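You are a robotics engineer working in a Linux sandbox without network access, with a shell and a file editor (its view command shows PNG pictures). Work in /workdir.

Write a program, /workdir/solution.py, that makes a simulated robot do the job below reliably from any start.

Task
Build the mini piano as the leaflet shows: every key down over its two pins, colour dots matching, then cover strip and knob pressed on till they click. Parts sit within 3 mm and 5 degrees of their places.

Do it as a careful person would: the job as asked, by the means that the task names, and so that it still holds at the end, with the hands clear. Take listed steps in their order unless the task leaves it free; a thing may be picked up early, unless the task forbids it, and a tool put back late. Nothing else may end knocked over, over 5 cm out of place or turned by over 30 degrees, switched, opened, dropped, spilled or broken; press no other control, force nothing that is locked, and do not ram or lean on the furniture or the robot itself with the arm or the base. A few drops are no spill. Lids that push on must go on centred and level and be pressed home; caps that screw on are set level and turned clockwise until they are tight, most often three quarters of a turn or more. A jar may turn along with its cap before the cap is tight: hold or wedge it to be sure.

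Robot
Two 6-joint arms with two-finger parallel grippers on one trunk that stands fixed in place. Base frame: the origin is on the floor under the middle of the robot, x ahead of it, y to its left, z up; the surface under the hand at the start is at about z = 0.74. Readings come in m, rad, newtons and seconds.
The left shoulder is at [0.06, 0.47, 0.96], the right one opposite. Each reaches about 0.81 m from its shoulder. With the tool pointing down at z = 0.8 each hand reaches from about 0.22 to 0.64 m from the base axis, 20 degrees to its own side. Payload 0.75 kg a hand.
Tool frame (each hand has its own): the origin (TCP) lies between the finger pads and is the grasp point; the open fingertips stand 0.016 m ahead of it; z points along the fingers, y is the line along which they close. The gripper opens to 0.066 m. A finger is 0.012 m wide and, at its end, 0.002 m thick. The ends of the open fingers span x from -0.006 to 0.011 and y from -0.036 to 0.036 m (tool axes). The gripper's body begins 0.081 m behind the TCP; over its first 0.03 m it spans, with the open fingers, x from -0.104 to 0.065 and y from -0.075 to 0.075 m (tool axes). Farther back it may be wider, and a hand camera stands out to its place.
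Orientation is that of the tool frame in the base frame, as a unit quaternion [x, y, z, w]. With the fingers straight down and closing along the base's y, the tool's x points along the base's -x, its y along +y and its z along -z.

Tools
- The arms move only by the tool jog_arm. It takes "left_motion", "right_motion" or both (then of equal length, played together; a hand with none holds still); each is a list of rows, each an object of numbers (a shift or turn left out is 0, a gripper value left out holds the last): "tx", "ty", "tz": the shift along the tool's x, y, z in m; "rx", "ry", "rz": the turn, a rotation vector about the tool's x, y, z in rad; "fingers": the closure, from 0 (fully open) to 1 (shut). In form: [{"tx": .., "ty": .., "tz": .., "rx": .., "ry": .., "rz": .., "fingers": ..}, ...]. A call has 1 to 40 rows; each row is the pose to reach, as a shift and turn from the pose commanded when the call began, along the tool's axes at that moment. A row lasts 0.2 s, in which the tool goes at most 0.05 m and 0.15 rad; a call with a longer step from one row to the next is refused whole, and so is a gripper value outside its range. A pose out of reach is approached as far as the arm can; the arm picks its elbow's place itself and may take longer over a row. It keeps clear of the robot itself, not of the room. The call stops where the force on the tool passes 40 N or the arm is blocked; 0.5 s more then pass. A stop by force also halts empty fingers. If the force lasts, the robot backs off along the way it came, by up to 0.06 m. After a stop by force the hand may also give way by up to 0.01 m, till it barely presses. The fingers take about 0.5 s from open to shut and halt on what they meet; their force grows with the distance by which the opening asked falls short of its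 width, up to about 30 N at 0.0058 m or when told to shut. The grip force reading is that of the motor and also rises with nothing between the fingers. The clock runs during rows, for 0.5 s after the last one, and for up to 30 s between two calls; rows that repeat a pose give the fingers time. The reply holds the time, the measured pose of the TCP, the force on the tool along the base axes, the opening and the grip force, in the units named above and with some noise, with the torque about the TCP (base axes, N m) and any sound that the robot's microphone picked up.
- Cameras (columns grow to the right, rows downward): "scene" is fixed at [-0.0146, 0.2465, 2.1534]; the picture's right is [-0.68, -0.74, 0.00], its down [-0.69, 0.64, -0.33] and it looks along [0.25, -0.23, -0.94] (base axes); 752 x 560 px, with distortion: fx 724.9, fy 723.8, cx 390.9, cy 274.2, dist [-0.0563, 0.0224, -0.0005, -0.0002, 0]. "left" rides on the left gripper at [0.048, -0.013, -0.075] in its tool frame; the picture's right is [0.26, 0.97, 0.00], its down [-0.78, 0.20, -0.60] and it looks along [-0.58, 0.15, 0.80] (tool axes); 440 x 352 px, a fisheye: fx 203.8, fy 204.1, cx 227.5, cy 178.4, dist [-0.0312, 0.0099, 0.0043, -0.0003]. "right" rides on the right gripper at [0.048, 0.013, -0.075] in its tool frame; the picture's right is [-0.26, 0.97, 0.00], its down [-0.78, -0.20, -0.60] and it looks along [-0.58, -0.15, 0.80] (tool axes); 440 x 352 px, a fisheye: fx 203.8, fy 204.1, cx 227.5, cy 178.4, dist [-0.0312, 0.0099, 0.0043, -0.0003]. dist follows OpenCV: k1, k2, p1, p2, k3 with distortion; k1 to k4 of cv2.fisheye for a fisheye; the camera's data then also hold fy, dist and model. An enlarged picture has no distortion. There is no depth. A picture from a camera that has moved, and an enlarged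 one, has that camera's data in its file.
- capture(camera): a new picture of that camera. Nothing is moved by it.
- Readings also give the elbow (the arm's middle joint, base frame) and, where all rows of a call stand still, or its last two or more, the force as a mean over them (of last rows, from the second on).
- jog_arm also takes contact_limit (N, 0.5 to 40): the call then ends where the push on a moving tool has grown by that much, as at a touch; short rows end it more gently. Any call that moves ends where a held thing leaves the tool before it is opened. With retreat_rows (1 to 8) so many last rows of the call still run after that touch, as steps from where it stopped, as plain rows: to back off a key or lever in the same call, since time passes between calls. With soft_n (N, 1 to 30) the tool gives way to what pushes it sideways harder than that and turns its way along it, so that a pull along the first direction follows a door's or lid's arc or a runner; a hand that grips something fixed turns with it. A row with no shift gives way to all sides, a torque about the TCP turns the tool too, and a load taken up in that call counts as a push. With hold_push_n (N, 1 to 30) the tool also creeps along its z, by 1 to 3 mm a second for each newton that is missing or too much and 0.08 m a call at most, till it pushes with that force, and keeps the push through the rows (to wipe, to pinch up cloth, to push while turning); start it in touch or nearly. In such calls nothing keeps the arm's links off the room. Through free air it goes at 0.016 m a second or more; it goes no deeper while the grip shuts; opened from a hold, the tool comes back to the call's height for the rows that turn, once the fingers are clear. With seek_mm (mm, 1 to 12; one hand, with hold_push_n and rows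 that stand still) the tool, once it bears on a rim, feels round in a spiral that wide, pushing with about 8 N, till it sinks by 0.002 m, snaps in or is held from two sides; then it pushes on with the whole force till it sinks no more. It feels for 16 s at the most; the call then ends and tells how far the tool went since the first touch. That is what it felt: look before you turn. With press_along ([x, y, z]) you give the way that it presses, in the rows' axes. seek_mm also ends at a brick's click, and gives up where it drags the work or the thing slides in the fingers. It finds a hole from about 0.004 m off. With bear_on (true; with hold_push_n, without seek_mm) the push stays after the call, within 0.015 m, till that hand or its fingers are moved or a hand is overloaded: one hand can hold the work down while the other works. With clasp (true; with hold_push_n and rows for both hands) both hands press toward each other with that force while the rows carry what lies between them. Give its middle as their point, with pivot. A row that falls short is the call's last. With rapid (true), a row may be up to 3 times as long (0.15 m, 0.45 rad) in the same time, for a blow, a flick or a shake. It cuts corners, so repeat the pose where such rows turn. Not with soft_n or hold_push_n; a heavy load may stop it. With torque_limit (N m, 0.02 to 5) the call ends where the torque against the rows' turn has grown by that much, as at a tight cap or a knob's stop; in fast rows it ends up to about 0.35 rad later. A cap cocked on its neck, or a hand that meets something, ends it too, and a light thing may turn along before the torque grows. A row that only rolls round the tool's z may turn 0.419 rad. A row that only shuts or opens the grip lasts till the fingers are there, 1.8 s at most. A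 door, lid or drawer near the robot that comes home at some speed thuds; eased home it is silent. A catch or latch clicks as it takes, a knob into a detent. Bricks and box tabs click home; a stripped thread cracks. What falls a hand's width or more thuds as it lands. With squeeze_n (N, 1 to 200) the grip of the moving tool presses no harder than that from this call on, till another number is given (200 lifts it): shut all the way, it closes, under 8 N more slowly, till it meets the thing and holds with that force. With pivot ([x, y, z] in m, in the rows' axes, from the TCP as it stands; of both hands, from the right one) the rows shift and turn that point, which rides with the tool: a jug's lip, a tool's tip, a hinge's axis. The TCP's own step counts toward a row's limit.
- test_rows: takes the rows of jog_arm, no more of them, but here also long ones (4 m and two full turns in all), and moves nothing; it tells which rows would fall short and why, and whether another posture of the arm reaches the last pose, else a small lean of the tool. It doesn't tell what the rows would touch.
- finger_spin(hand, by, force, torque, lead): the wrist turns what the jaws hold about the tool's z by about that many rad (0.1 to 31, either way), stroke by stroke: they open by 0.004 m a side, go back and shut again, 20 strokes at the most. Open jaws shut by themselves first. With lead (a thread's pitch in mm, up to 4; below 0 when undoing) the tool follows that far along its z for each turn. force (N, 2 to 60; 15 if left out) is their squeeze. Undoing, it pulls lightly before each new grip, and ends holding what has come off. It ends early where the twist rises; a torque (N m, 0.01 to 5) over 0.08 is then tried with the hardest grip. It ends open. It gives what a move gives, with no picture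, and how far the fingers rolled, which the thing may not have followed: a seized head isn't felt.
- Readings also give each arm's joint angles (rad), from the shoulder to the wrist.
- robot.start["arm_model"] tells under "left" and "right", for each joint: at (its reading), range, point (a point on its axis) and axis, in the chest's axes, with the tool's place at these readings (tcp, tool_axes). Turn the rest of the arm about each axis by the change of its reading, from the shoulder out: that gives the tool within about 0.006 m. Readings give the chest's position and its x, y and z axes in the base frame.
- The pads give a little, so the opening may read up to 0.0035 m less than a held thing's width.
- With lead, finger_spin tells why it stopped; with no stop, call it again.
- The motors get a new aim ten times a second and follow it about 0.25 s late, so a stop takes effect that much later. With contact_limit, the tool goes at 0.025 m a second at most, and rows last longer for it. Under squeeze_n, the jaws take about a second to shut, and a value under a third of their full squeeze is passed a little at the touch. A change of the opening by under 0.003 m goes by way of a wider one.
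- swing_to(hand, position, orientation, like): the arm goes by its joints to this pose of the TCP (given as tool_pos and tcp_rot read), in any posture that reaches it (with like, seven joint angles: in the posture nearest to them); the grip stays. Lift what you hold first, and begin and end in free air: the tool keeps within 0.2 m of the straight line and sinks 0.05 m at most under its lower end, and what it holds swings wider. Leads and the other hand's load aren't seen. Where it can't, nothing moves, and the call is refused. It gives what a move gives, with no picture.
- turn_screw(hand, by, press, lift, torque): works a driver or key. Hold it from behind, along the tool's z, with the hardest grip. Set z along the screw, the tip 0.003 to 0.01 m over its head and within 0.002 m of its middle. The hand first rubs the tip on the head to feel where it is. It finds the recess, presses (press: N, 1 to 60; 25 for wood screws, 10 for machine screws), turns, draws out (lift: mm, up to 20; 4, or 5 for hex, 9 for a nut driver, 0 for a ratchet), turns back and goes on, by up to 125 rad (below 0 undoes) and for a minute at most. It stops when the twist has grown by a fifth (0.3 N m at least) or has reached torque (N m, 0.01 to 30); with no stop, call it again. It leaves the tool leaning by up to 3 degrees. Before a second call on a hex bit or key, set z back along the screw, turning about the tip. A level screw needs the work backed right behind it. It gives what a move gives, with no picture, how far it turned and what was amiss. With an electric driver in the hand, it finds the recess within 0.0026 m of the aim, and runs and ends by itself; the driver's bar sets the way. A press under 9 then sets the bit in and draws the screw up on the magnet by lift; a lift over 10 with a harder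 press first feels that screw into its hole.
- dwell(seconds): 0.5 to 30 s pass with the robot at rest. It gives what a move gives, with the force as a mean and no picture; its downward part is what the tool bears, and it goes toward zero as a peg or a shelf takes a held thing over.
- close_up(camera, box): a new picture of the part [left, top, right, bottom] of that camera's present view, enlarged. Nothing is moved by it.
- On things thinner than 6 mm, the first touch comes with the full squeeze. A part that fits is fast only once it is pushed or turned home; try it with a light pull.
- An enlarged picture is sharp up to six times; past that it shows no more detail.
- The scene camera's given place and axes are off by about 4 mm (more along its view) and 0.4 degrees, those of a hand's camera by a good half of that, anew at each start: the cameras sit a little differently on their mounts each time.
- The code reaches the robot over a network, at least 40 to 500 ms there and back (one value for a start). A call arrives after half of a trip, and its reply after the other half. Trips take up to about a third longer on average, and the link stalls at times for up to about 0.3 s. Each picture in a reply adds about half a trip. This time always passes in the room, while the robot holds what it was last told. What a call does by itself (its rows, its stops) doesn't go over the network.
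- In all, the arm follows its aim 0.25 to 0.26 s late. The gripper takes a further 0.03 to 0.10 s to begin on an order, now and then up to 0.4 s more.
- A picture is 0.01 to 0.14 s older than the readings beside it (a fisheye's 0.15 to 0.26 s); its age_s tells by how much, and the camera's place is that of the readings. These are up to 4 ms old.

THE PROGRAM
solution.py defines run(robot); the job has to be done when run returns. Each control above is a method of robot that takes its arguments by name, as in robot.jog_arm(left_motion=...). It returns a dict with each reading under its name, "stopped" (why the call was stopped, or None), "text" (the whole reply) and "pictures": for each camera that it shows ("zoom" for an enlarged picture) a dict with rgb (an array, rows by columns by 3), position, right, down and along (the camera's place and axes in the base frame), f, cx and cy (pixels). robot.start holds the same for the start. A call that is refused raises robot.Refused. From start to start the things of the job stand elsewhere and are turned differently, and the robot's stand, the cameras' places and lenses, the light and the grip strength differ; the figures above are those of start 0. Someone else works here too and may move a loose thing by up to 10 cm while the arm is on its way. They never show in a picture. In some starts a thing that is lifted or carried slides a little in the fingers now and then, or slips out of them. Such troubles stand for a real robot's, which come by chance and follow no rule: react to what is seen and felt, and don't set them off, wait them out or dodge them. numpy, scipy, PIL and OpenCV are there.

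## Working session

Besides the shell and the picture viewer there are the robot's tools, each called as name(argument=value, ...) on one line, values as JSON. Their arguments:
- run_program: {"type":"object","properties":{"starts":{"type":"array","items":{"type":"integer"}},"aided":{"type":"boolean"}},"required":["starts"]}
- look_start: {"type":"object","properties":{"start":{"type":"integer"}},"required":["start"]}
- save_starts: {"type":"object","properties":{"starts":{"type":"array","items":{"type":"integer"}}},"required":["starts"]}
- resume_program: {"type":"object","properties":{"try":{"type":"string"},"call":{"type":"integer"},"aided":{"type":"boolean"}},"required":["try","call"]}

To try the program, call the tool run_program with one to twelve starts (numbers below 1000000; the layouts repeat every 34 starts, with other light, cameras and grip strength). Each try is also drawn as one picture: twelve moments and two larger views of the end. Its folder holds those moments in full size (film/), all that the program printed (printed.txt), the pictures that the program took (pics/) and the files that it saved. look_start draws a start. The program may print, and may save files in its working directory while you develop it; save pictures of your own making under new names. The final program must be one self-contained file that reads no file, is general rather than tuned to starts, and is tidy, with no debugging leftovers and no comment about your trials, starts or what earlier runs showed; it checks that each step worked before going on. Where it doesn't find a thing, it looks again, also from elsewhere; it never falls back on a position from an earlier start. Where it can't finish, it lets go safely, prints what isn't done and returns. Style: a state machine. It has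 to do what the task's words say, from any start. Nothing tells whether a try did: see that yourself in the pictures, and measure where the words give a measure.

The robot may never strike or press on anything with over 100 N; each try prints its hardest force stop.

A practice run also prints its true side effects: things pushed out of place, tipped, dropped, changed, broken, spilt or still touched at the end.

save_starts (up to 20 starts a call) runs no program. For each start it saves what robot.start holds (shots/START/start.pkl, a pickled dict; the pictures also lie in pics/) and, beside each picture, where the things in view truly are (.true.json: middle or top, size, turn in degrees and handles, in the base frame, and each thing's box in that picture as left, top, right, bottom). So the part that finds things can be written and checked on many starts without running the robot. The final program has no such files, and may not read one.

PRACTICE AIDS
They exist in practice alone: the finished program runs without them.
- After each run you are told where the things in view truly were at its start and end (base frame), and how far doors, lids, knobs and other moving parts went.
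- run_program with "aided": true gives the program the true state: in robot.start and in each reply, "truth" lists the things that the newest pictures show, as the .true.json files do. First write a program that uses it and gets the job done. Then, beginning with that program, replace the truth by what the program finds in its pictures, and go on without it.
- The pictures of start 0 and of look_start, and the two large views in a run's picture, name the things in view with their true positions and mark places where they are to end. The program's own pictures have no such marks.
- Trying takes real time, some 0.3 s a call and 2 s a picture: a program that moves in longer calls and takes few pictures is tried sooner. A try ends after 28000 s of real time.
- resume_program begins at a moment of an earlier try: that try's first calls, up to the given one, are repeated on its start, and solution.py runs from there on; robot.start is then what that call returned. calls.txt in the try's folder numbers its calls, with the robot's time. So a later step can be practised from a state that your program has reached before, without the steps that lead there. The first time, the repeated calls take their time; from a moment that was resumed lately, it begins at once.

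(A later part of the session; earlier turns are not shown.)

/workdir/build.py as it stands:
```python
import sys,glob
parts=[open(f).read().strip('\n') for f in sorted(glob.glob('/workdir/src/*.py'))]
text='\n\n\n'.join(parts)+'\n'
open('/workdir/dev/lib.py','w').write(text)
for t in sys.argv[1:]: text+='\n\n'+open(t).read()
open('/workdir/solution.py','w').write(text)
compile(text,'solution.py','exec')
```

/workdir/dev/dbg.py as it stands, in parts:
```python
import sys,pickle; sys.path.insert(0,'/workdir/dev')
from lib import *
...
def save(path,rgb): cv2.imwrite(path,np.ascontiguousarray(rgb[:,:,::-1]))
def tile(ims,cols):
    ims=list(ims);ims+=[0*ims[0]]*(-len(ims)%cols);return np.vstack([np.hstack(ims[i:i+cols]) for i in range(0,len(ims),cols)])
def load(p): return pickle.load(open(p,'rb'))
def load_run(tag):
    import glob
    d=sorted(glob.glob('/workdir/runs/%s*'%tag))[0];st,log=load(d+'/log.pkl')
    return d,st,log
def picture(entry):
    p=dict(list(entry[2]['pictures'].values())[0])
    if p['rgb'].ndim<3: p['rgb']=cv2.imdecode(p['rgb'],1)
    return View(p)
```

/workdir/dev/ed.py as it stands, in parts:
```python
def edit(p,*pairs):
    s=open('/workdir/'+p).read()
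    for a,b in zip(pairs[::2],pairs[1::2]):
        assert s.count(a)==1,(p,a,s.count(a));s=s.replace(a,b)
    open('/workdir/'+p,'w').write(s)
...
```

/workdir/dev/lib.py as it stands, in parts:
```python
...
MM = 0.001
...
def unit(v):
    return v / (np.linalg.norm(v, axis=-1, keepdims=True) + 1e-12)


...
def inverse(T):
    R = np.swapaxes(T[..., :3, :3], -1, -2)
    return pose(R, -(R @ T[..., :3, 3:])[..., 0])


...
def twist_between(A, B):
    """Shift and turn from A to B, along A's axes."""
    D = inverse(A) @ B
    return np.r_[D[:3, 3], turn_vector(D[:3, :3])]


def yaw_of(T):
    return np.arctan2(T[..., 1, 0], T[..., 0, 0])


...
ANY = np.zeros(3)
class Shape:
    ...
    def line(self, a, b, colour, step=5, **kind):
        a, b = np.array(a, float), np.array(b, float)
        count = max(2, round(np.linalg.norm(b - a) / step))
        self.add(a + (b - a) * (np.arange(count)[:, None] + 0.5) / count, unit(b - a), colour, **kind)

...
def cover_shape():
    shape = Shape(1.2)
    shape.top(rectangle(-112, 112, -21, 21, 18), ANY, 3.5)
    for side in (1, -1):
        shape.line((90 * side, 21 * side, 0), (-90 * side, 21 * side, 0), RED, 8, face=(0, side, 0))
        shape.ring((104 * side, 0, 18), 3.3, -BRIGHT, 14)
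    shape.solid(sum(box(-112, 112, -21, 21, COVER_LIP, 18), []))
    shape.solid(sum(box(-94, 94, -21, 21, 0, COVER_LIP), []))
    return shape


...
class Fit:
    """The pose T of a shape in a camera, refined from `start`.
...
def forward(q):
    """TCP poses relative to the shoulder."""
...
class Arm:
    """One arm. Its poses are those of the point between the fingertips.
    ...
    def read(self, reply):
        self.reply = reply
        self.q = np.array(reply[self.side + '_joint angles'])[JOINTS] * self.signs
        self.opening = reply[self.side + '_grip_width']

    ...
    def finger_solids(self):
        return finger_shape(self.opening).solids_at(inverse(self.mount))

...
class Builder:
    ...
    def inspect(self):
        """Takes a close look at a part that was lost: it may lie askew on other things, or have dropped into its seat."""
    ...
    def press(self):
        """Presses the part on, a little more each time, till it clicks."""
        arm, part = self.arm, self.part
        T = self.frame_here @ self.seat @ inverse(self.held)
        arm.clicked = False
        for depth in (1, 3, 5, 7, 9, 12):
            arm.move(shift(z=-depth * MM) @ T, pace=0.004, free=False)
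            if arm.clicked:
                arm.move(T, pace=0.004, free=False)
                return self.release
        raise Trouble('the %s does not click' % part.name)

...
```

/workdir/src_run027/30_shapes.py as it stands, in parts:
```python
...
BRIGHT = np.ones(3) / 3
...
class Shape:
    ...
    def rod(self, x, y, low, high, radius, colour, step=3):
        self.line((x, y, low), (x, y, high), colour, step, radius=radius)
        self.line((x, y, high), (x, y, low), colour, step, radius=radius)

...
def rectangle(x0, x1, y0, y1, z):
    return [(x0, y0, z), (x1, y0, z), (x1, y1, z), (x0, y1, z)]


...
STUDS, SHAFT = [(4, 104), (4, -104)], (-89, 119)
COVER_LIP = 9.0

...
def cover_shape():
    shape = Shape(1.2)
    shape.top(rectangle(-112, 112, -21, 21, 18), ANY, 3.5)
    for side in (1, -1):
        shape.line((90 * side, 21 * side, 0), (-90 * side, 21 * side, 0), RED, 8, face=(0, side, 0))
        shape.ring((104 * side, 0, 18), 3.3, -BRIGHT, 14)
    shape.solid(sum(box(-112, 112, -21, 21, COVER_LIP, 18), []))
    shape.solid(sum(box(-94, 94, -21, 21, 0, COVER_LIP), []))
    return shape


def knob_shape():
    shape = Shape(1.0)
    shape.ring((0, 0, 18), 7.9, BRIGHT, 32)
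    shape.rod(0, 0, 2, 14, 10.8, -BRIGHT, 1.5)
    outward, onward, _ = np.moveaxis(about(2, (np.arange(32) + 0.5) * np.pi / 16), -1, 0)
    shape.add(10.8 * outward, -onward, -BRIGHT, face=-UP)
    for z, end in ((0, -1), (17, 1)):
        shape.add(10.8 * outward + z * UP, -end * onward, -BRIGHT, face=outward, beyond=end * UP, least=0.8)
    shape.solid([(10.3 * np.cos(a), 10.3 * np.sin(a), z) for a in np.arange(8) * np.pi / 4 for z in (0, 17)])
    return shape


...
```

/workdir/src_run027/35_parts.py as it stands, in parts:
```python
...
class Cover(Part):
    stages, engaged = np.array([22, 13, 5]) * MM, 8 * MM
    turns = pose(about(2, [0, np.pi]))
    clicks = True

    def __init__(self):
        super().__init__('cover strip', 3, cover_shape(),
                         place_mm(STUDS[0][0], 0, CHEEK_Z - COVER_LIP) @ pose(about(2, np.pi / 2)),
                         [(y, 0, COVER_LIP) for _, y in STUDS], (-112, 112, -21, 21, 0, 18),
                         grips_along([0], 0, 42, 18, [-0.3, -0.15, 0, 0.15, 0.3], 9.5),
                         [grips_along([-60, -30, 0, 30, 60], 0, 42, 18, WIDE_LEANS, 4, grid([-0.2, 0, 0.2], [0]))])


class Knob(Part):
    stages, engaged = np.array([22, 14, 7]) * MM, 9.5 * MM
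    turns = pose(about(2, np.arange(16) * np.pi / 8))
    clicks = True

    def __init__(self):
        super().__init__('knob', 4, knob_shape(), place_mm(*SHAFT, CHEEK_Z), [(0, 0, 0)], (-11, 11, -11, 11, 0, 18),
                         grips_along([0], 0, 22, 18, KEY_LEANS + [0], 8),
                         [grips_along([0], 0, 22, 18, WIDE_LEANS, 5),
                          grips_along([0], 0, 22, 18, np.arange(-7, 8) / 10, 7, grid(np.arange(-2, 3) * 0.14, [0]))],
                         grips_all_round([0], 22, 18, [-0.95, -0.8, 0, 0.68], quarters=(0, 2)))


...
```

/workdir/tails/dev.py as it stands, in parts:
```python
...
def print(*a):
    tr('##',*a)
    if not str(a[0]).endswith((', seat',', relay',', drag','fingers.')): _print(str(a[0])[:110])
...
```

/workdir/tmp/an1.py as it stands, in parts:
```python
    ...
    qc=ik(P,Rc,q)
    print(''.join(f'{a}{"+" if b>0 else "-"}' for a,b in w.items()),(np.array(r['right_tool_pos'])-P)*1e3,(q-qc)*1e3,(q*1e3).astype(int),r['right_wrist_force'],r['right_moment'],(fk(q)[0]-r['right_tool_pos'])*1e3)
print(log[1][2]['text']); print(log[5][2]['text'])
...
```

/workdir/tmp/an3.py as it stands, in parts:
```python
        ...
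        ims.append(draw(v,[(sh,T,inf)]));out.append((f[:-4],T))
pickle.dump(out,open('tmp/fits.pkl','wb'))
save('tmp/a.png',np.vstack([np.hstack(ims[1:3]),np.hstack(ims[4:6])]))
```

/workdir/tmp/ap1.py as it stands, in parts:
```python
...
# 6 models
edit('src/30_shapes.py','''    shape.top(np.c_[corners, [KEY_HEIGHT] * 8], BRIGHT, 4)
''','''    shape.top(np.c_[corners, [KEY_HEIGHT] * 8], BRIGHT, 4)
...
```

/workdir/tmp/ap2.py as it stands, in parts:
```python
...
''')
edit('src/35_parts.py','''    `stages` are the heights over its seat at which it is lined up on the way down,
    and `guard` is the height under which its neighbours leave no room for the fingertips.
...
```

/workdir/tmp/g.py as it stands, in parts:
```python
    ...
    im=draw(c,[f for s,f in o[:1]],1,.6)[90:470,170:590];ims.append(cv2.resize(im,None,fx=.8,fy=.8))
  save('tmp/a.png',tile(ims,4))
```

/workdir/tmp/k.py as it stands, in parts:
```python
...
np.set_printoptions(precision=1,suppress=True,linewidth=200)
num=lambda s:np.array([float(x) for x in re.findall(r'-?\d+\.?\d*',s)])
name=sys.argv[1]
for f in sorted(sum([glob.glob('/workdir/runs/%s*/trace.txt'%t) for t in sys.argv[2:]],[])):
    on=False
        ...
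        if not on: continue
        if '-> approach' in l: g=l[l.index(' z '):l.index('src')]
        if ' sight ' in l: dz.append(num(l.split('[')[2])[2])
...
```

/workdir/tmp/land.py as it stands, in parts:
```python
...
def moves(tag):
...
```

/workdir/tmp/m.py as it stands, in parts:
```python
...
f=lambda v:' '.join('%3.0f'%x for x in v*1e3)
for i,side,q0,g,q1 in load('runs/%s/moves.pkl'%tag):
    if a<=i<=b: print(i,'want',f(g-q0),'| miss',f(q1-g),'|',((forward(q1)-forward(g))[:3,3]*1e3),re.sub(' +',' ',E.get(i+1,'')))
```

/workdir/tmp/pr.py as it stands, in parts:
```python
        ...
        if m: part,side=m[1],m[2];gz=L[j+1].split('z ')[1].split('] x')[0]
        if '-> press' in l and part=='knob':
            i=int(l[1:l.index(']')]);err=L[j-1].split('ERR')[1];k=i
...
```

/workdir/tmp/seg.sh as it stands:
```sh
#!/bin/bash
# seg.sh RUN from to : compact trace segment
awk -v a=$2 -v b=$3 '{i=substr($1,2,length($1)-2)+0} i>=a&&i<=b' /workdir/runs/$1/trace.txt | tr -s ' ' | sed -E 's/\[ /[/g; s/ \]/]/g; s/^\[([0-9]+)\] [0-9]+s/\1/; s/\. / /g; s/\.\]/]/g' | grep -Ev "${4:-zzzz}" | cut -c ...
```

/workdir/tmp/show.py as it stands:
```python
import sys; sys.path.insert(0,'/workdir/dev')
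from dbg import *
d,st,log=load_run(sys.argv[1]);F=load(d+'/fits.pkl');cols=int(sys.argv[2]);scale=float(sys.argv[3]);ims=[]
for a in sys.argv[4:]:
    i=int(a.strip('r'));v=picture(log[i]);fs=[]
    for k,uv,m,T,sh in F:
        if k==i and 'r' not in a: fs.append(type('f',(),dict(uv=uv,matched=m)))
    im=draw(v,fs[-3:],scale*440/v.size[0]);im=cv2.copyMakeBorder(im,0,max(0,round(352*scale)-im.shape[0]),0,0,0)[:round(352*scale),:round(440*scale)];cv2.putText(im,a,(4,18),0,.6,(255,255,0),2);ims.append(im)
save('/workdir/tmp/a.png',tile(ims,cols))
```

```bash
cd /workdir; cat > tmp/k2.py <<'EOF'
import sys,glob,re; sys.path.insert(0,'/workdir/dev')
from dbg import *
num=lambda s:np.array([float(x) for x in re.findall(r'-?\d+\.?\d*',s)])
DZ={}
for f in sorted(sum([glob.glob('/workdir/runs/%s*/trace.txt'%t) for t in sys.argv[1:]],[])):
    d=f[:-10];log=None;M=load(d+'/moves.pkl')
    for l in open(f):
        if not l.startswith('['): continue
        i=int(l[1:l.index(']')])
        if '## ' in l and ' arm, ' in l: name=l.split('## ')[1].split(':')[0];side=l.split()[-3];first=True
        if ' sight ' in l and first: first=False;DZ.setdefault(name if name[0] in 'kc' or name[:3]=='bla' else 'white',[]).append(num(l.split('[')[2])[2])
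        if ' ERR [' in l: E=num(l.split('[')[2])
        if '-> press' in l: i0=i
        if 'snap' in l or 'not click' in l:
            log=log or load(d+'/log.pkl')[1];ms=[m for m in M if i0<m[0]<=i]
            if not ms: continue
            z0=forward(ms[0][2])[2,3];z=np.array([E[2::3].mean()+(forward(m[4])[2,3]-z0)*1e3 for m in ms]);F=np.array([log[m[0]][2][side+'_wrist_force'][2] for m in ms])
            xy=(forward(ms[-1][4])-forward(ms[0][2]))[:2,3]*1e3+E[:2]
            print(d[-6:],name[0],side[0],'r%.2f'%np.hypot(*forward(ms[0][2])[:2,3]),'z',z,'F',F.round(),'xy',xy,'OK' if 'snap' in l else 'FAIL')
for k,v in DZ.items(): print(k,len(v),np.mean(v).round(1),np.std(v).round(1))
EOF
python3 tmp/k2.py 021 023 027 | sed -E 's/ +/ /g; s/\. / /g; s/\.\]/]/g'| sort -k2,3 
```

```text
white 269 0.2 1.2
knob 27 3.0 1.0
art136 c r r0.45 z [-0.3] F [-2] xy [ 0.5 -1.3] OK
art139 c r r0.59 z [1.6 0.8] F [ 0 -4] xy [ 0.5 -1.6] OK
art139 c r r0.59 z [6.5 7.8 6.3 6 6.6 6.4] F [-0 5 10 10 6 7] xy [1.1 0.7] FAIL
art142 c r r0.54 z [-0.5] F [-2] xy [-0.2 -0.8] OK
art148 c r r0.59 z [1.4 1.2] F [-0 -2] xy [-0.3 -0.6] OK
art153 c r r0.59 z [ 0.5 -0.6] F [-0 1] xy [ 0.2 -1 ] OK
art153 c r r0.59 z [7.1 7.3 6.5 6.8 6.4 6.4] F [ 4 2 8 7 11 14] xy [2.3 1.4] FAIL
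art158 c r r0.52 z [ 5.3 -0.8] F [7 2] xy [ 1.9 -2.2] OK
art160 c r r0.49 z [1] F [4] xy [ 0.7 -0.9] OK
art164 c r r0.52 z [6.5 6.3 6.5 0.5] F [8 6 9 7] xy [ 0.2 -1.1] OK
tart40 c r r0.54 z [-0.8] F [2] xy [ 1.7 -2.2] OK
tart49 c r r0.59 z [0.6] F [5] xy [ 0.1 -0.3] OK
tart60 c r r0.59 z [0.4] F [2] xy [ 0.5 -1.1] OK
tart68 c r r0.45 z [7.8 7.1 6.7 0.4] F [13 12 15 12] xy [ 0.5 -1.3] OK
tart71 c r r0.59 z [0.3] F [-5] xy [ 0.9 -2.3] OK
tart75 c r r0.59 z [1 0.9] F [ 1 -3] xy [ 0.3 -0.9] OK
tart76 c r r0.54 z [1.3 0.3] F [2 4] xy [-0.2 -1.6] OK
tart78 c r r0.55 z [ 6.2 5.6 5.6 5.3 3.9 -1.8] F [ 8 8 10 13 12 9] xy [-0.4 -0.1] OK
tart80 c r r0.59 z [1.1] F [1] xy [-0.1 -0.6] OK
tart85 c r r0.59 z [1.1] F [-5] xy [-1.2 -0.5] OK
tart87 c r r0.59 z [0.1] F [0] xy [ 0.1 -0.5] OK
tart97 c r r0.59 z [-0.2] F [-4] xy [-0.2 -1.3] OK
art153 k l r0.57 z [1.4] F [1] xy [1.1 1.1] OK
art158 k l r0.53 z [2.1] F [-0] xy [-2.2 0.2] OK
tart71 k l r0.58 z [1.9] F [3] xy [0.6 0.3] OK
tart78 k l r0.55 z [2.6] F [-2] xy [ 1.6 -0.5] OK
tart80 k l r0.58 z [2.5] F [0] xy [ 0.5 -1 ] OK
tart97 k l r0.57 z [3.8] F [-1] xy [0.1 0.1] OK
art136 k r r0.48 z [2.1] F [8] xy [-0.9 -0.5] OK
art139 k r r0.61 z [2.4 1.8 2 1 ] F [3 3 1 2] xy [-0.3 0.1] OK
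art142 k r r0.54 z [1.6] F [-0] xy [ 1 -1.3] OK
art148 k r r0.61 z [0.4] F [2] xy [-0.4 -0.2] OK
art153 k r r0.61 z [8.1 1.5 2.1 1.4 2 1.1] F [ 2 1 -0 6 5 9] xy [0.9 1.8] FAIL
art160 k r r0.52 z [2.1] F [0] xy [-0.4 -0.6] OK
art164 k r r0.54 z [1.9] F [2] xy [ 0.2 -0.4] OK
tart40 k r r0.54 z [3.2] F [3] xy [ 1.2 -0.3] OK
tart49 k r r0.62 z [1.8] F [1] xy [-4.8 -2.9] OK
tart60 k r r0.61 z [2.3] F [6] xy [-1.3 -1.3] OK
tart68 k r r0.48 z [3] F [7] xy [ 1.5 -1.1] OK
tart71 k r r0.62 z [4.3 4.6 5 4.7 4.3 5.5] F [ 7 6 8 8 10 10] xy [1.8 1.4] FAIL
tart75 k r r0.61 z [0.5] F [-3] xy [-1.3 -0.2] OK
tart76 k r r0.54 z [2.1] F [-0] xy [0.1 0.1] OK
tart78 k r r0.58 z [4.9 4.3 4.3 3.2 2.4 1.4] F [ 2 7 6 2 3 12] xy [1.6 1.2] FAIL
tart80 k r r0.61 z [7.3 2.6 2 1.5 1.5 1.3] F [ 4 -1 1 2 8 8] xy [0.2 1.7] FAIL
tart85 k r r0.61 z [1.6] F [2] xy [-0.7 1.4] OK
tart87 k r r0.61 z [3.1] F [3] xy [-0.5 -0.6] OK
tart97 k r r0.61 z [9.2 8.1 3.8 3.2 4 3.7] F [7 1 2 5 7 8] xy [2 0.9] FAIL
black key 185 -0.8 1.5
cover strip 36 -0.9 0.9
```

```bash
cd /workdir; cat > tmp/k3.py <<'EOF'
import sys,glob,re; sys.path.insert(0,'/workdir/dev')
from dbg import *
num=lambda s:np.array([float(x) for x in re.findall(r'-?\d+\.?\d*',s)])
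D={}
for f in sorted(sum([glob.glob('/workdir/runs/%s*/trace.txt'%t) for t in sys.argv[1:]],[])):
    for l in open(f):
        if '## ' in l and ' arm, ' in l: name=l.split('## ')[1].split(':')[0];side=l.split()[-3]
        if '-> approach' in l: sg=float(l.split(' x ')[1].split()[0])
        if ' ERR [' in l: D.setdefault(name[:3] if name[0] in 'kc' or name[:3]=='bla' else 'whi',[]).append(np.r_[num(l.split('[')[2]).reshape(-1,3).mean(0),sg])
ims=[]
for k,v in D.items():
  for ax in (0,1):
    im=np.full((420,300,3),255,np.uint8)
    for x in range(-3,4): cv2.line(im,(150+40*x,0),(150+40*x,420),(200,200,200) if x else (0,0,0))
    for z in range(0,28,2): cv2.line(im,(0,410-15*z),(300,410-15*z),(220,220,220));cv2.putText(im,str(z),(0,410-15*z),0,.35,(0,0,0))
    for e in v: cv2.circle(im,(int(150+40*e[ax]),int(410-15*e[2])),2,(255,0,0) if e[3]>0 else (0,0,255),-1)
    cv2.putText(im,k+' '+'xy'[ax],(200,412),0,.6,(0,120,0),2);ims.append(im)
save('tmp/a.png',tile(ims,4))
EOF
python3 tmp/k3.py 021 023 027
```

```text
(no output)
```

View /workdir/tmp/a.png

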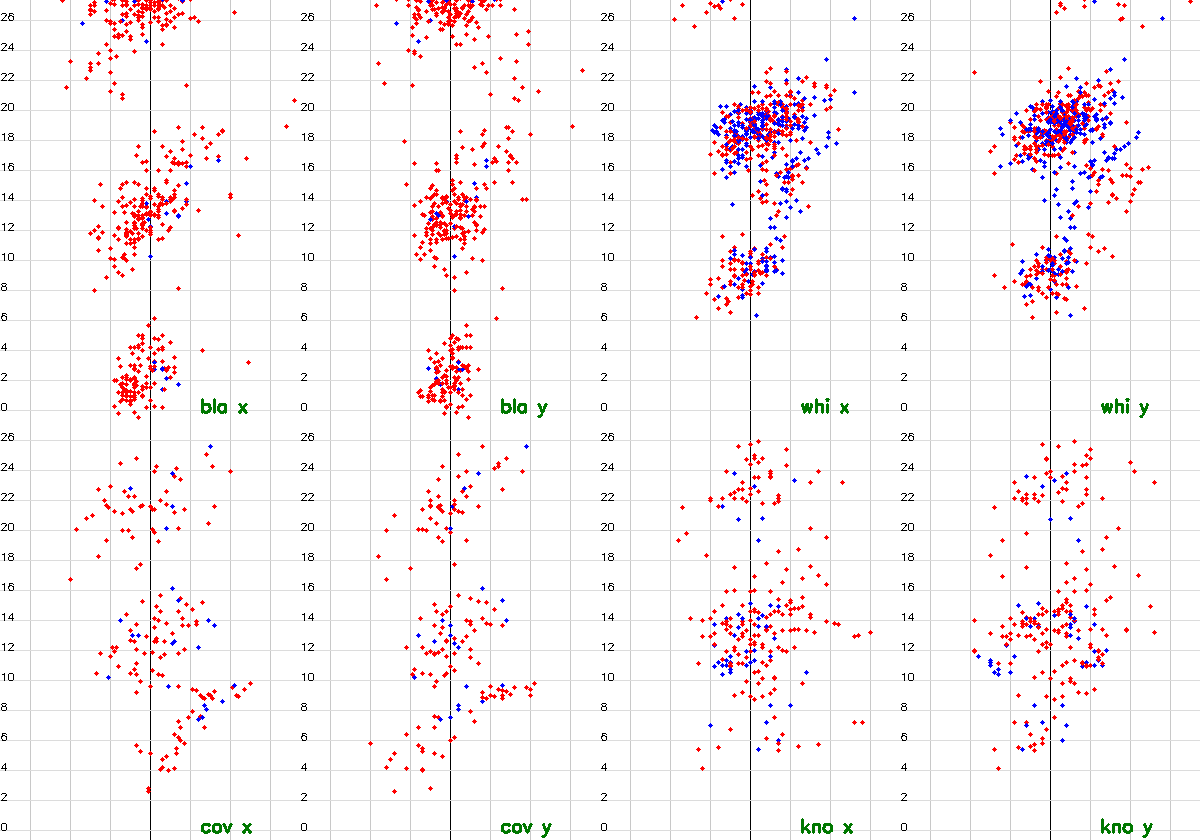

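```bash
cd /workdir; cat > tmp/k4.py <<'EOF'
import sys,glob,re; sys.path.insert(0,'/workdir/dev')
from dbg import *
import lib
num=lambda s:np.array([float(x) for x in re.findall(r'-?\d+\.?\d*',s)])
out=[];K=[];C=[]
for f in sorted(sum([glob.glob('/workdir/runs/%s*/trace.txt'%t) for t in sys.argv[1:]],[])):
    d=f[:-10];M=load(d+'/moves.pkl');st,log=load(d+'/log.pkl');F=load(d+'/fits.pkl')
    for l in open(f):
        if not l.startswith('['): continue
        i=int(l[1:l.index(']')])
        if '## ' in l and ' arm, ' in l: name=l.split('## ')[1].split(':')[0];side=l.split()[-3];n=0
        if ' ERR [' in l: E=num(l.split('[')[2]);iE=i
        if ' sight ' in l or ' load ' in l:
            if name[0] in 'kc': (K if name=='knob' else C).append((d[-6:],i,n if 'sight' in l else -1,log[i],[x[3] for x in F if x[0]==i],[e[2][side+'_grip_width'] for e in log[:i] if side+'_grip_width' in e[2]][-1]))
            n+=1
        if '-> press' in l: i0=i
        if 'snap' in l and name[0]=='c':
            ms=[m for m in M if i0<m[0]<=i]
            if ms: out.append(np.r_[forward(ms[0][2])[1,0],forward(ms[0][2])[1,2],(forward(ms[-1][4])-forward(ms[0][2]))[:3,3]*1e3+E.reshape(-1,3).mean(0)]);C.append((d[-6:],iE,-2)+C[-1][3:])
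o=np.array(out);print(o[np.lexsort((o[:,1],np.sign(o[:,0])))].T)
pickle.dump((K,C),open('tmp/kc.pkl','wb'))
EOF
python3 tmp/k4.py 021 023 027; grep -A12 -i '"cover' shots/4/pics/*scene*.true.json 2>/dev/null | head -40 | tr -d ' \n'; ls shots/4 shots/4/pics
```

```text
[[ 1.   1.   1.   1.   1.   1.   1.   1.   1.   1.   1.   1.   1.   1.   1.   1.   1.   1.   1.   0.9]
 [-0.1 -0.  -0.  -0.  -0.  -0.   0.   0.   0.2  0.2  0.2  0.2  0.2  0.3  0.3  0.3  0.3  0.3  0.3  0.3]
 [ 0.2  1.5  1.4  0.8 -0.1  0.5  0.8  0.2  1.   0.3  0.3 -0.2 -0.5  0.2  0.1  0.3 -0.8 -0.1  0.3  0.8]
 [-0.8 -2.2 -2.2 -1.1 -1.6 -0.9 -1.3 -1.3 -2.3 -1.6 -0.6 -0.6 -0.1 -0.5 -1.  -0.3 -0.5 -1.3 -0.9 -1.1]
 [-0.5 -0.8 -0.8  0.5  0.3  1.  -0.3  0.4  0.3  0.8  1.1  1.2 -1.8  0.1 -0.6  0.6  1.1 -0.2  0.9  0.4]]
{"time_s":0.0,"things":[{"name":"red-dotpianokey","centre":[0.378,0.11,0.748],"size":[0.022,0.135,0.016],"yaw":-91.0,"tilt":0,"foot_top_z":[0.74,0.756],"box":[249,267,273,339]},{"name":"orange-dotpianokey","centre":[0.525,-0.488,0.748],"size":[0.022,0.135,0.016],"yaw":-89.0,"tilt":0,"foot_top_z":[0.74,0.756],"box":[604,243,624,321]},{"name":"yellow-dotpianokey","centre":[0.601,0.184,0.748],"size":[0.022,0.135,0.016],"yaw":97.0,"tilt":0,"foot_top_z":[0.74,0.756],"box":[237,139,258,215]},{"name":"green-dotpianokey","centre":[0.367,0.181,0.748],"size":[0.022,0.135,0.016],"yaw":-75.0,"tilt":0,"foot_top_z":[0.74,0.756],"box":[219,297,232,341]},{"name":"teal-dotpianokey","centre":[0.559,-0.331,0.748],"size":[0.022,0.135,0.016],"yaw":-99.0,"tilt":0,"foot_top_z":[0.74,0.756],"box":[512,210,544,286]},{"name":"blue-dotpianokey","centre":[0.43,0.041,0.748],"size":[0.022,0.135,0.016],"yaw":-100.0,"tilt":0,"foot_top_z":[0.74,0.756],"box":[288,246,326,322]},{"name":"purple-dotpianokey","centre":[0.604,0.115,0.748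],"size":[0.022,0.135,0.016],"yaw":-109.0,"tilt":0,"foot_top_z":[0.74,0.756],"box":[260,148,311,217]},{"name":"pink-dotpianokey","centre":[0.31,-0.352,0.748],"size":[0.022,0.135,0.016],"yaw":170.0,"tilt":0,"foot_top_z":[0.74,0.756],"box":[482,371,563,411]},{"name":"blackpianokey","centre":[0.386,0.265,0.753],"size":[0.012,0.094,0.027],"yaw":-87.0,"tilt":0,"foot_top_z":[0.74,0.767],"box":[167,259,187,311]},{"name":"blackpianokey","centre":[0.622,-0.103,0.753],"size":[0.012,0.094,0.027],"yaw":-172.0,"tilt":0,"foot_top_z":[0.74,0.767],"box":[381,185,434,197]},{"name":"blackpianokey","centre":[0.6,0.289,0.753],"size":[0.012,0.094,0.027],"yaw":-81.0,"tilt":0,"foot_top_z":[0.74,0.767],"box":[183,142,197,194]},{"name":"blackpianokey","centre":[0.378,-0.544,0.753],"size":[0.012,0.094,0.027],"yaw":-104.0,"tilt":0,"foot_top_z":[0.74,0.767],"box":[624,344,652,397]},{"name":"blackpianokey","centre":[0.42,-0.336,0.753],"size":[0.012,0.094,0.027],"yaw":-8.0,"tilt":0,"foot_top_z":[0.74,0.767],"box":[494,313,550,338]},{"name":"coverstrip","centre":[0.318,-0.122,0.749],"size":[0.224,0.042,0.018],"yaw":-95.0,"tilt":0,"foot_top_z":[0.74,0.758],"box":[323,334,457,379]},{"name":"volumeknob","centre":[0.663,-0.242,0.749],"size":[0.022,0.022,0.018],"yaw":-80.0,"tilt":0,"foot_top_z":[0.74,0.758],"box":[482,176,496,191]},{"name":"pianoframe","centre":[0.463,-0.132,0.768],"size":[0.254,0.161,0.057],"yaw":-90.0,"tilt":0,"foot_top_z":[0.74,0.797],"box":[327,220,491,340]}]}shots/4:
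pics
start.pkl

shots/4/pics:
000_left.json
000_left.png
000_left.true.json
000_right.json
000_right.png
000_right.true.json
000_scene.json
000_scene.png
000_scene.true.json
```

```bash
cd /workdir; cat > tmp/k5.py <<'EOF'
import sys,glob,re,inspect; sys.path.insert(0,'/workdir/dev')
from dbg import *
import lib
K,C=load('tmp/kc.pkl')
st=load('runs/027_start136/log.pkl')[0]
class R: start=st
A={s:Arm(R,s) for s in('left','right')}
def variant(fn,*pairs):
    s=inspect.getsource(fn)
    for a,b in zip(pairs[::2],pairs[1::2]): assert a in s;s=s.replace(a,b)
    g=dict(vars(lib));exec(s,g);return g[fn.__name__]()
def test(D,shapes):
    res={}
    for tag,i,n,e,Ts,w in D:
        v=picture(e);a=A[e[1]['camera']];a.opening=w;T=Ts[0]
        for k,sh in shapes.items():
            f=Fit(v,sh,T,[.01]*3+[.005]*3,a.finger_solids(),sh.edges['point'].mean(0),(3,2,2))
            eye=inverse(T)[:3,3];tw=twist_between(T,f.T)[:3]*1e3
            res.setdefault((k,{-2:'seat',-1:'held',0:'hover',1:'mid'}.get(n,'low')),[]).append((tw[:2]@unit(eye[:2]),tw[2],f.share*10))
    for k in sorted(res): print(k,len(res[k]),np.median(res[k],0),np.std(res[k],0))
test(C,{w:variant(cover_shape,'-112, 112, -21, 21, 18), ANY','-%s, %s, -%s, %s, 18), ANY'%(91+w,91+w,w,w)) for w in (21,20.7)})
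test(K,{w:variant(knob_shape,'7.9',str(w)) for w in (7.9,8.1)}|{w:variant(knob_shape,'10.8',str(w)) for w in (11.1,)})
EOF
OMP_NUM_THREADS=1 python3 tmp/k5.py
```

```text
(20.7, 'held') 219 [1.2 1.  9.5] [0.6 0.4 0.2]
(20.7, 'hover') 36 [ 0.2  0.7 10. ] [0.8 0.6 0.2]
(20.7, 'low') 44 [1.4 1.1 9.8] [0.6 0.3 0.8]
(20.7, 'mid') 28 [1.3 1.3 9.9] [0.6 0.3 0.5]
(20.7, 'seat') 20 [1.4 1.1 9.5] [0.6 0.2 0.2]
(21, 'held') 219 [-0.4 -0.2  9.5] [0.4 0.4 0.3]
(21, 'hover') 36 [-0.  -0.1 10. ] [0.2 0.2 0.2]
(21, 'low') 44 [-0.1 -0.1  9.8] [0.2 0.1 0.8]
(21, 'mid') 28 [-0.1 -0.2  9.9] [0.3 0.2 0.3]
(21, 'seat') 20 [-0.1 -0.2  9.6] [0.4 0.2 0.2]
(7.9, 'held') 300 [-0.5 -0.7  9.8] [1.  1.1 0.8]
(7.9, 'hover') 27 [ 0.3  0.9 10. ] [0.2 0.3 0.4]
(7.9, 'low') 48 [-0.1 -0.2 10. ] [0.3 0.6 0.5]
(7.9, 'mid') 27 [-0.  -0.   9.8] [0.3 0.6 0.4]
(8.1, 'held') 300 [-2.  -2.7  9.5] [1.2 1.  0.8]
(8.1, 'hover') 27 [-0.8 -2.4 10. ] [0.2 0.6 0.5]
(8.1, 'low') 48 [-1.  -2.2  9.8] [0.5 0.6 0.9]
(8.1, 'mid') 27 [-1.  -2.2  9.4] [0.4 0.6 0.8]
(11.1, 'held') 300 [-0.6 -0.8 10. ] [1.1 1.2 0.8]
(11.1, 'hover') 27 [ 0.1  0.7 10. ] [0.2 0.5 0.3]
(11.1, 'low') 48 [-0.2 -0.5 10. ] [0.4 0.6 0.4]
(11.1, 'mid') 27 [-0.1 -0.4 10. ] [0.4 0.7 0.5]
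```

```bash
cd /workdir; cat > tmp/k6.py <<'EOF'
import sys,glob,re; sys.path.insert(0,'/workdir/dev')
from dbg import *
num=lambda s:np.array([float(x) for x in re.findall(r'-?\d+\.?\d*',s)])
out={}
for f in sorted(sum([glob.glob('/workdir/runs/%s*/trace.txt'%t) for t in sys.argv[1:]],[])):
    d=f[:-10];M=load(d+'/moves.pkl')
    for l in open(f):
        if not l.startswith('['): continue
        i=int(l[1:l.index(']')])
        if '## ' in l and ' arm, ' in l: name=l.split('## ')[1].split(':')[0]
        if ' ERR [' in l: E=num(l.split('[')[2]).reshape(-1,3).mean(0)
        if '-> press' in l: i0=i
        if 'snap' in l:
            ms=[m for m in M if i0<m[0]<=i]
            if ms:
                T=forward(ms[0][2]);u=unit(T[:2,0]);e=(forward(ms[-1][4])-T)[:3,3]*1e3+E;out.setdefault(name,[]).append((yaw_of(T),E[:2]@u,e[:2]@u,e[:2]@(-u[1],u[0]),e[2]))
for k,o in out.items(): o=np.array(o);print(k,o.mean(0),o.std(0))
o=np.array(out['knob']);print(o[o[:,0].argsort()].T)
EOF
python3 tmp/k6.py 021 023 027
```

```text
cover strip [ 1.6 -0.8 -1.1 -0.3  0.2] [0.  0.5 0.6 0.6 0.8]
knob [-0.3  0.9  1.  -0.   2. ] [1.6 0.6 1.2 0.8 0.8]
[[-2.4 -2.4 -2.3 -2.3 -2.3 -1.6 -1.2 -0.4 -0.4 -0.3 -0.   0.   0.   0.   0.   0.1  1.2  1.3  3.1  3.1]
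 [ 1.9  0.8 -0.2  1.8  1.1  0.7  0.3  1.1  0.5  0.4  1.7  0.7  0.7  0.8  1.2  0.6 -0.3  1.2  1.   1. ]
 [ 1.9  0.2  1.1  5.4  0.8  0.4  1.1  0.4  0.7  0.   1.6 -0.4  1.   0.1  1.2  0.2  1.1 -0.3  2.2  0.9]
 [ 0.1 -0.3 -0.7 -1.5 -0.   1.6  0.1  0.5  1.4  0.1 -1.  -0.6 -1.3  0.1 -0.3 -0.4  1.1  0.3 -0.   0.5]
 [ 2.3  1.   0.5  1.8  3.1  2.6  2.5  1.9  1.4  3.8  3.   2.1  1.6  2.1  3.2  1.9  1.6  0.4  2.1  2.1]]
```

```bash
cd /workdir; cat > tmp/e.py <<'EOF'
import sys; sys.path.insert(0,'/workdir/dev')
from ed import *
edit('src/30_shapes.py','COVER_LIP = 9.0','COVER_LIP = 8.0','rectangle(-112, 112, -21, 21, 18), ANY','rectangle(-111.8, 111.8, -20.78, 20.78, 18), ANY',
 '7.9, BRIGHT','8.08, BRIGHT','shape.rod(0, 0, 2, 14, 10.8,','shape.rod(0, 0, 2, 14, 11,')
edit('src/35_parts.py','np.array([22, 14, 7]) * MM, 9.5 * MM','np.array([21, 13, 5]) * MM, 7.5 * MM','np.array([22, 13, 5]) * MM, 8 * MM','np.array([22, 13, 4]) * MM, 7 * MM')
EOF
python3 tmp/e.py; python3 build.py tails/dev.py; grep -n COVER_LIP src/*; bash tmp/seg.sh 027_start139 527 570 'frame|cal |rival|meas'| tr '\n' ';'; echo; for d in runs/02[137]*; do echo -n "$(basename $d) $(grep -c 'find_frame_again' $d/trace.txt) $(grep -A1 -E ' sight ' $d/trace.txt | grep -cE 'meas|unfound'); "; done
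```

```text
src/30_shapes.py:105:COVER_LIP = 8.0
src/30_shapes.py:172:    shape.solid(sum(box(-112, 112, -21, 21, COVER_LIP, 18), []))
src/30_shapes.py:173:    shape.solid(sum(box(-94, 94, -21, 21, 0, COVER_LIP), []))
src/35_parts.py:138:                         place_mm(STUDS[0][0], 0, CHEEK_Z - COVER_LIP) @ pose(about(2, np.pi / 2)),
src/35_parts.py:139:                         [(y, 0, COVER_LIP) for _, y in STUDS], (-112, 112, -21, 21, 0, 18),
528 sight 0.98/88 [-0.4 -0.5 -0.1 0.1 -1.4 1.6] tip [0.1 -0 18.4];530 sight 0.84/109 [-0.3 0.1 -0.8 2.3 -1.6 -1.6] tip [0.1 -1.6 -0.5];537 -> survey;540 unfound [];540 -> choose;540 -> inspect;542 sight 0.97/111 [-1 0.3 -0.1 -0 -0.2 -0.5] tip [17.2 11.8 69.8];542 -> choose;542 ## purple key: right arm, seat;542 -> approach cost 0.3 grip [-94 5 10.5] z [2.8 0 -9.6] x -1.0 src [385.1 165.8] goal [521.5 -154.5];544 sight 0.91/139 [1.4 -0.6 0 -1.6 0.7 -3.5] tip [-3.4 -1.4 56.4];544 -> grasp;546 sight 0.78/144 [-0.1 0.1 0.2 -1.5 -0.1 0.2] tip [-0.8 -1.6 15.5];548 sight 0.89/145 [0.3 1.1 -0.2 -0.8 -3.1 2.4] tip [-1.6 -0.8 -1.7];550 sight 0.89/154 [0 -0.6 0.6 -1.2 -1.1 1.8] tip [-0.8 0.8 -1.8];552 sight 0.88/145 [0.3 0.5 -0.1 -0.7 -1.1 -0.5] tip [-0.8 0.1 -1.1];559 -> survey;562 unfound [];562 -> choose;562 -> inspect;564 sight 0.97/111 [-1.3 1 -0.2 -0.1 0.1 0.5] tip [17.1 12 70.7];564 -> choose;564 ## purple key: right arm, seat;564 -> approach cost 2.7 grip [-94 5 9.6] z [1.2 -0 -9.9] x 1.0 src [376 161.5] goal [521.5 -154.5];566 sight 0.98/90 [-1.5 0.8 1.6 0.1 -0.9 1] tip [1.2 -1.2 55.4];566 -> grasp;568 sight 1.00/84 [0.2 -0.8 -1.2 -0.1 -2.3 0.8] tip [0.9 1.2 18.4];570 sight 0.89/80 [0.6 0.4 0.9 0.2 -0.1 -0.6] tip [0.5 -0.2 0.9];
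021_start40 0 0; 021_start46 0 0; 021_start49 0 0; 021_start60 0 0; 021_start68 0 0; 021_start71 0 0; 021_start75 0 1; 021_start78 0 0; 023_start76 0 0; 023_start80 0 0; 023_start85 0 0; 023_start87 0 1; 023_start90 0 0; 023_start92 0 5; 023_start96 0 2; 023_start97 0 0; 027_start136 0 0; 027_start139 0 2; 027_start142 0 1; 027_start148 0 0; 027_start153 0 0; 027_start158 0 0; 027_start160 0 0; 027_start164 0 0; 
```

```bash
cd /workdir; for f in $(grep -l "left the tool" runs/0{19,20,21,23,27}*/trace.txt); do awk -v f=$(dirname $f | cut -d/ -f2) '/ arm, /{p=$0} /-> approach/{g=$0} / sight /{s=$0} /left the tool/&&/##/{sub(/.*## /,"",p); sub(/.*grip/,"",g); sub(/src.*/,"",g); sub(/.*tip/,"",s); print f,p,g,s,$6,$15}' $f; done | tr -s ' '; python3 - <<'EOF'
import sys; sys.path.insert(0,'/workdir/dev')
from dbg import *
d,st,log=load_run('027_start139')
for i in (531,532,553,554,571,572): print(i,log[i][0],{k:v for k,v in log[i][2].items() if k in('t','right_grip_width','right_grip_force','right_tool_pos','stopped')})
EOF
grep -c "slid in" runs/027*/trace.txt | tr '\n' ' '
```

```text
019_start10 purple key: right arm, seat [-94. 5. 9.6] z [-1.2 -0. -9.9] x 1.0 [ 3.2 -1.8 -1.6] grasp: 10
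020_start34 cover strip: right arm, seat [0. 0. 9.5] z [ 0. -0. -10.] x 1.0 [-1. 0.1 -0.8] grasp: 10
023_start87 green key: right arm, seat [-94. -5. 10.5] z [ 2.8 0. -9.6] x -1.0 [-0.6 2. 1.1] line_up: 11
023_start87 green key: left arm, relay [-42. 0. 4.6] z [-1.2 -0. -9.9] x 1.0 [-0.7 0.3 0.4] grasp: 10
023_start96 teal key: right arm, seat [-94. -1.7 9.6] z [-1.2 -0. -9.9] x 1.0 [1. 1.7 0.5] grasp: 10
023_start96 teal key: right arm, seat [-94. -1.7 9.6] z [ 1.2 0. -9.9] x -1.0 [-0.1 -1.1 -0.2] line_up: 18
027_start139 purple key: right arm, seat [-94. 5. 10.5] z [ 2.8 -0. -9.6] x 1.0 [ 0.1 -1.6 -0.5] grasp: 11
027_start139 purple key: right arm, seat [-94. 5. 10.5] z [ 2.8 0. -9.6] x -1.0 [-0.8 0.1 -1.1] grasp: 11
027_start142 orange key: right arm, seat [-94. 0. 9.6] z [-1.2 -0. -9.9] x 1.0 [ 0.2 0.4 -0.7] grasp: 10
531 jog_arm {'stopped': None, 't': 982.8, 'right_tool_pos': [0.3099, 0.1042, 0.763], 'right_grip_width': 0.022, 'right_grip_force': 19.6}
532 jog_arm {'stopped': 'stopped in row 11 (right hand): the held thing left the tool; the commanded pose is now the measured one', 't': 986.0, 'right_tool_pos': [0.3099, 0.1031, 0.8201], 'right_grip_width': 0.0001, 'right_grip_force': 0.2}
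553 jog_arm {'stopped': None, 't': 1032.0, 'right_tool_pos': [0.3095, 0.1006, 0.7653], 'right_grip_width': 0.0222, 'right_grip_force': 19.7}
554 jog_arm {'stopped': 'stopped in row 11 (right hand): the held thing left the tool; the commanded pose is now the measured one', 't': 1034.9, 'right_tool_pos': [0.3081, 0.0996, 0.822], 'right_grip_width': 0.0002, 'right_grip_force': 19.5}
571 jog_arm {'stopped': None, 't': 1070.9, 'right_tool_pos': [0.297, 0.0955, 0.7668], 'right_grip_width': 0.0218, 'right_grip_force': 19.0}
572 jog_arm {'stopped': None, 't': 1073.7, 'right_tool_pos': [0.2964, 0.0937, 0.8179], 'right_grip_width': 0.0218, 'right_grip_force': 19.0}
runs/027_start136/trace.txt:4 runs/027_start139/trace.txt:10 runs/027_start142/trace.txt:9 runs/027_start148/trace.txt:1 runs/027_start153/trace.txt:1 runs/027_start158/trace.txt:5 runs/027_start160/trace.txt:6 runs/027_start164/trace.txt:3 
```

```bash
cd /workdir; bash tmp/seg.sh 026_start105 454 551 'frame|cal |meas|-> [cgs]|unfound' | cut -c1-110; python3 tmp/show.py 026_start105 4 0.75 456 464 480 508 526 545 549 551
```

```text
454 on piano 0.57 (array([-104.9, -55.2, 24.7]), array([-0.1, -1 , 0.1]), np.float64(2.7824297339074873))
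454 -> inspect
456 sight 0.60/52 [-3.2 0.3 -1.3 0 10.1 0] tip [55.4 -95.6 -9.6]
456 rival 30:2 0.86:0.60 [15 -36.9 0.6 -11.6 -6.1 306]
456 inspected False (array([-112.7, -51.7, 47.8]), array([-3.1, -9.5, -0.1]))
456 ## pink key: right arm, relay
456 -> approach cost 12.5 grip [-68 1.9 8] z [-1.2 9.9 -0] x 1.0 src [413.5 -147.4] goal [505.5 -303]
458 sight 0.94/51 [17 -6.3 -0.9 0.1 1.4 -0.3] tip [-36.1 -52.7 1]
458 ## pink key: right arm, relay
458 -> approach cost 12.5 grip [-68 1.9 8] z [-1.2 9.9 -0] x 1.0 src [396.9 -140.1] goal [505.5 -303]
460 sight 0.94/68 [4.5 -2.3 -0.9 1.7 -3.3 -0.1] tip [-21.4 -53.8 0.1]
462 sight 0.89/63 [-0.2 0.6 0 -0.2 2.9 -0.2] tip [-11 -38.4 0.4]
464 sight 0.29/96 [-0 0.4 -0.7 0.3 3.8 0.2] tip [-0.8 -1.4 0.7]
464 ## Trouble in grasp: the pink key is not under the hand
478 on piano 0.59 (array([-5.3, -100.3, 45.5]), array([0.2, -0 , -1]), np.float64(-0.3622126960985587))
478 -> inspect
480 sight 0.67/57 [-1.3 7 -7 -0.1 -0.4 9] tip [1.6 -15.8 -83.7]
480 rival 17:0 0.95:0.67 [-7.4 -0.5 -28.8 -22.3 251.3 -0.8]
480 inspected False (array([-9.9, -103.8, 52.5]), array([2.6, 0.2, -9.7]))
480 ## pink key: right arm, relay
480 -> approach cost 14.1 grip [-10 0 9.9] z [-1.2 0.3 9.9] x -1.0 src [516.7 -198.8] goal [509.5 -280.9]
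482 sight 0.94/49 [7.8 -1.7 3.8 -0 0 -1.1] tip [7.2 2.4 -61.7]
484 sight 0.53/45 [0.4 1.2 -0.5 0 0.5 4.1] tip [5.6 -1.4 -29.3]
486 sight 0.51/43 [-0 -2 -0.1 -0.2 0 -2.6] tip [1.1 1.6 -0.2]
489 rival 18:0 0.89:0.27 [4.3 -1.5 -4.8 6.4 -125.1 -24.5]
489 ## The pink key has slid in the fingers.
489 load 0.89/44 [4.2 -3.6 -4.9 -0.4 -125.4 -132.4] at [-11.5 1.9 16.1] w 21.2
489 -> put_back
495 sight 0.26/31 [0 -12.8 0.5 -0 -0 39.1] tip [-1.3 14.4 -91.4]
506 on piano 0.79 (array([-111.8, -52.6, 35]), array([-0 , 0.1, -1]), np.float64(2.7558960649605773))
506 -> inspect
508 sight 0.59/59 [-7.1 -2.7 0.7 -0 -0 20.2] tip [-27.1 11.3 -92.5]
508 rival 46:2 1.00:0.59 [9.1 0.3 -24.2 188.3 -259.5 20.2]
508 inspected False (array([-111.3, -53 , 40.1]), array([-2.6, -1.8, -9.5]))
508 ## pink key: right arm, relay
508 -> approach cost 12.5 grip [-68 0 9.9] z [1.2 0 9.9] x -1.0 src [414.9 -148.7] goal [507.6 -295.2]
510 sight 0.75/124 [2.5 -0.1 -0.2 -0.5 1.9 1.3] tip [-19.1 -10.4 -57.2]
512 sight 0.82/124 [0.1 0.4 -0.2 -1.7 2.2 1.3] tip [-10.8 -5 -38.1]
514 sight 0.90/80 [-0.9 -0.6 -0.4 -0.4 -2.4 1.9] tip [-0.4 -0.7 -0]
517 load 0.98/63 [0.4 -0.2 -0.3 -0.1 -0.3 4.9] at [-68.7 0.6 10.1] w 21.7
520 load 0.98/63 [-0.1 -0.1 0.1 0 0.2 -0.6] at [-68.7 0.6 10.1] w 21.7
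526 sight 1.00/80 [-0.1 0.5 0.1 -0.2 -0.9 -0.1] tip [0.2 1 -62.2]
526 ## pink key: right arm, relay
526 -> approach cost 9.3 grip [-18 -0 7.6] z [-5.2 -0 8.5] x -1.0 src [509 -294.9] goal [490 -290.9]
528 sight 1.00/80 [0.1 -0.7 0.2 -0.3 1.4 -4.6] tip [0.7 0.5 -58.8]
530 sight 1.00/79 [-0.3 0.3 -0.1 -0.3 2 1.1] tip [1.9 -0.6 -20.9]
532 sight 1.00/65 [0.3 -0.3 -0.2 -0 -0.2 1] tip [2.5 -0.7 -1.3]
535 load 0.96/54 [0.2 -0.3 0.1 0 -0.3 -5.7] at [-15.6 0.2 6.3] w 22.3
537 rival 0:0 0.57:0.56 [-0.1 -0.3 -1 -0.2 22.7 -5.9]
537 load 0.56/54 [-0 0.1 0 0.1 0 -2.5] at [-15.6 0.1 6.2] w 22.3
543 sight 0.62/48 [0.5 0.7 1 2.1 0.2 0.8] tip [58.5 1.2 -2.2]
543 ## pink key: right arm, relay
543 -> approach cost 4.3 grip [-18 0 8.4] z [-5.2 0 -8.5] x -1.0 src [490.6 -289.9] goal [509.5 -298.9]
547 sight 0.77/57 [3 -0.4 -1 10 0.1 0.5] tip [58.3 -0.7 0.4]
549 sight 0.66/59 [-0 0.1 1.2 -0.7 -0.8 1.3] tip [42.2 1.1 -0.8]
551 sight 0.30/88 [0.2 -0.4 0.1 0.2 -0.1 -0.2] tip [-1.1 -0 2]
551 ## Trouble in grasp: the pink key is not under the handTraceback (most recent call last):
  File "/workdir/tmp/show.py", line 5, in <module>
    i=int(a.strip('r'));v=picture(log[i]);fs=[]
                          ~~~~~~~^^^^^^^^
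  File "/workdir/dev/dbg.py", line 23, in picture
    p=dict(list(entry[2]['pictures'].values())[0])
           ~~~~~~~~~~~~~~~~~~~~~~~~~~~~~~~~~~~^^^
IndexError: list index out of range
```

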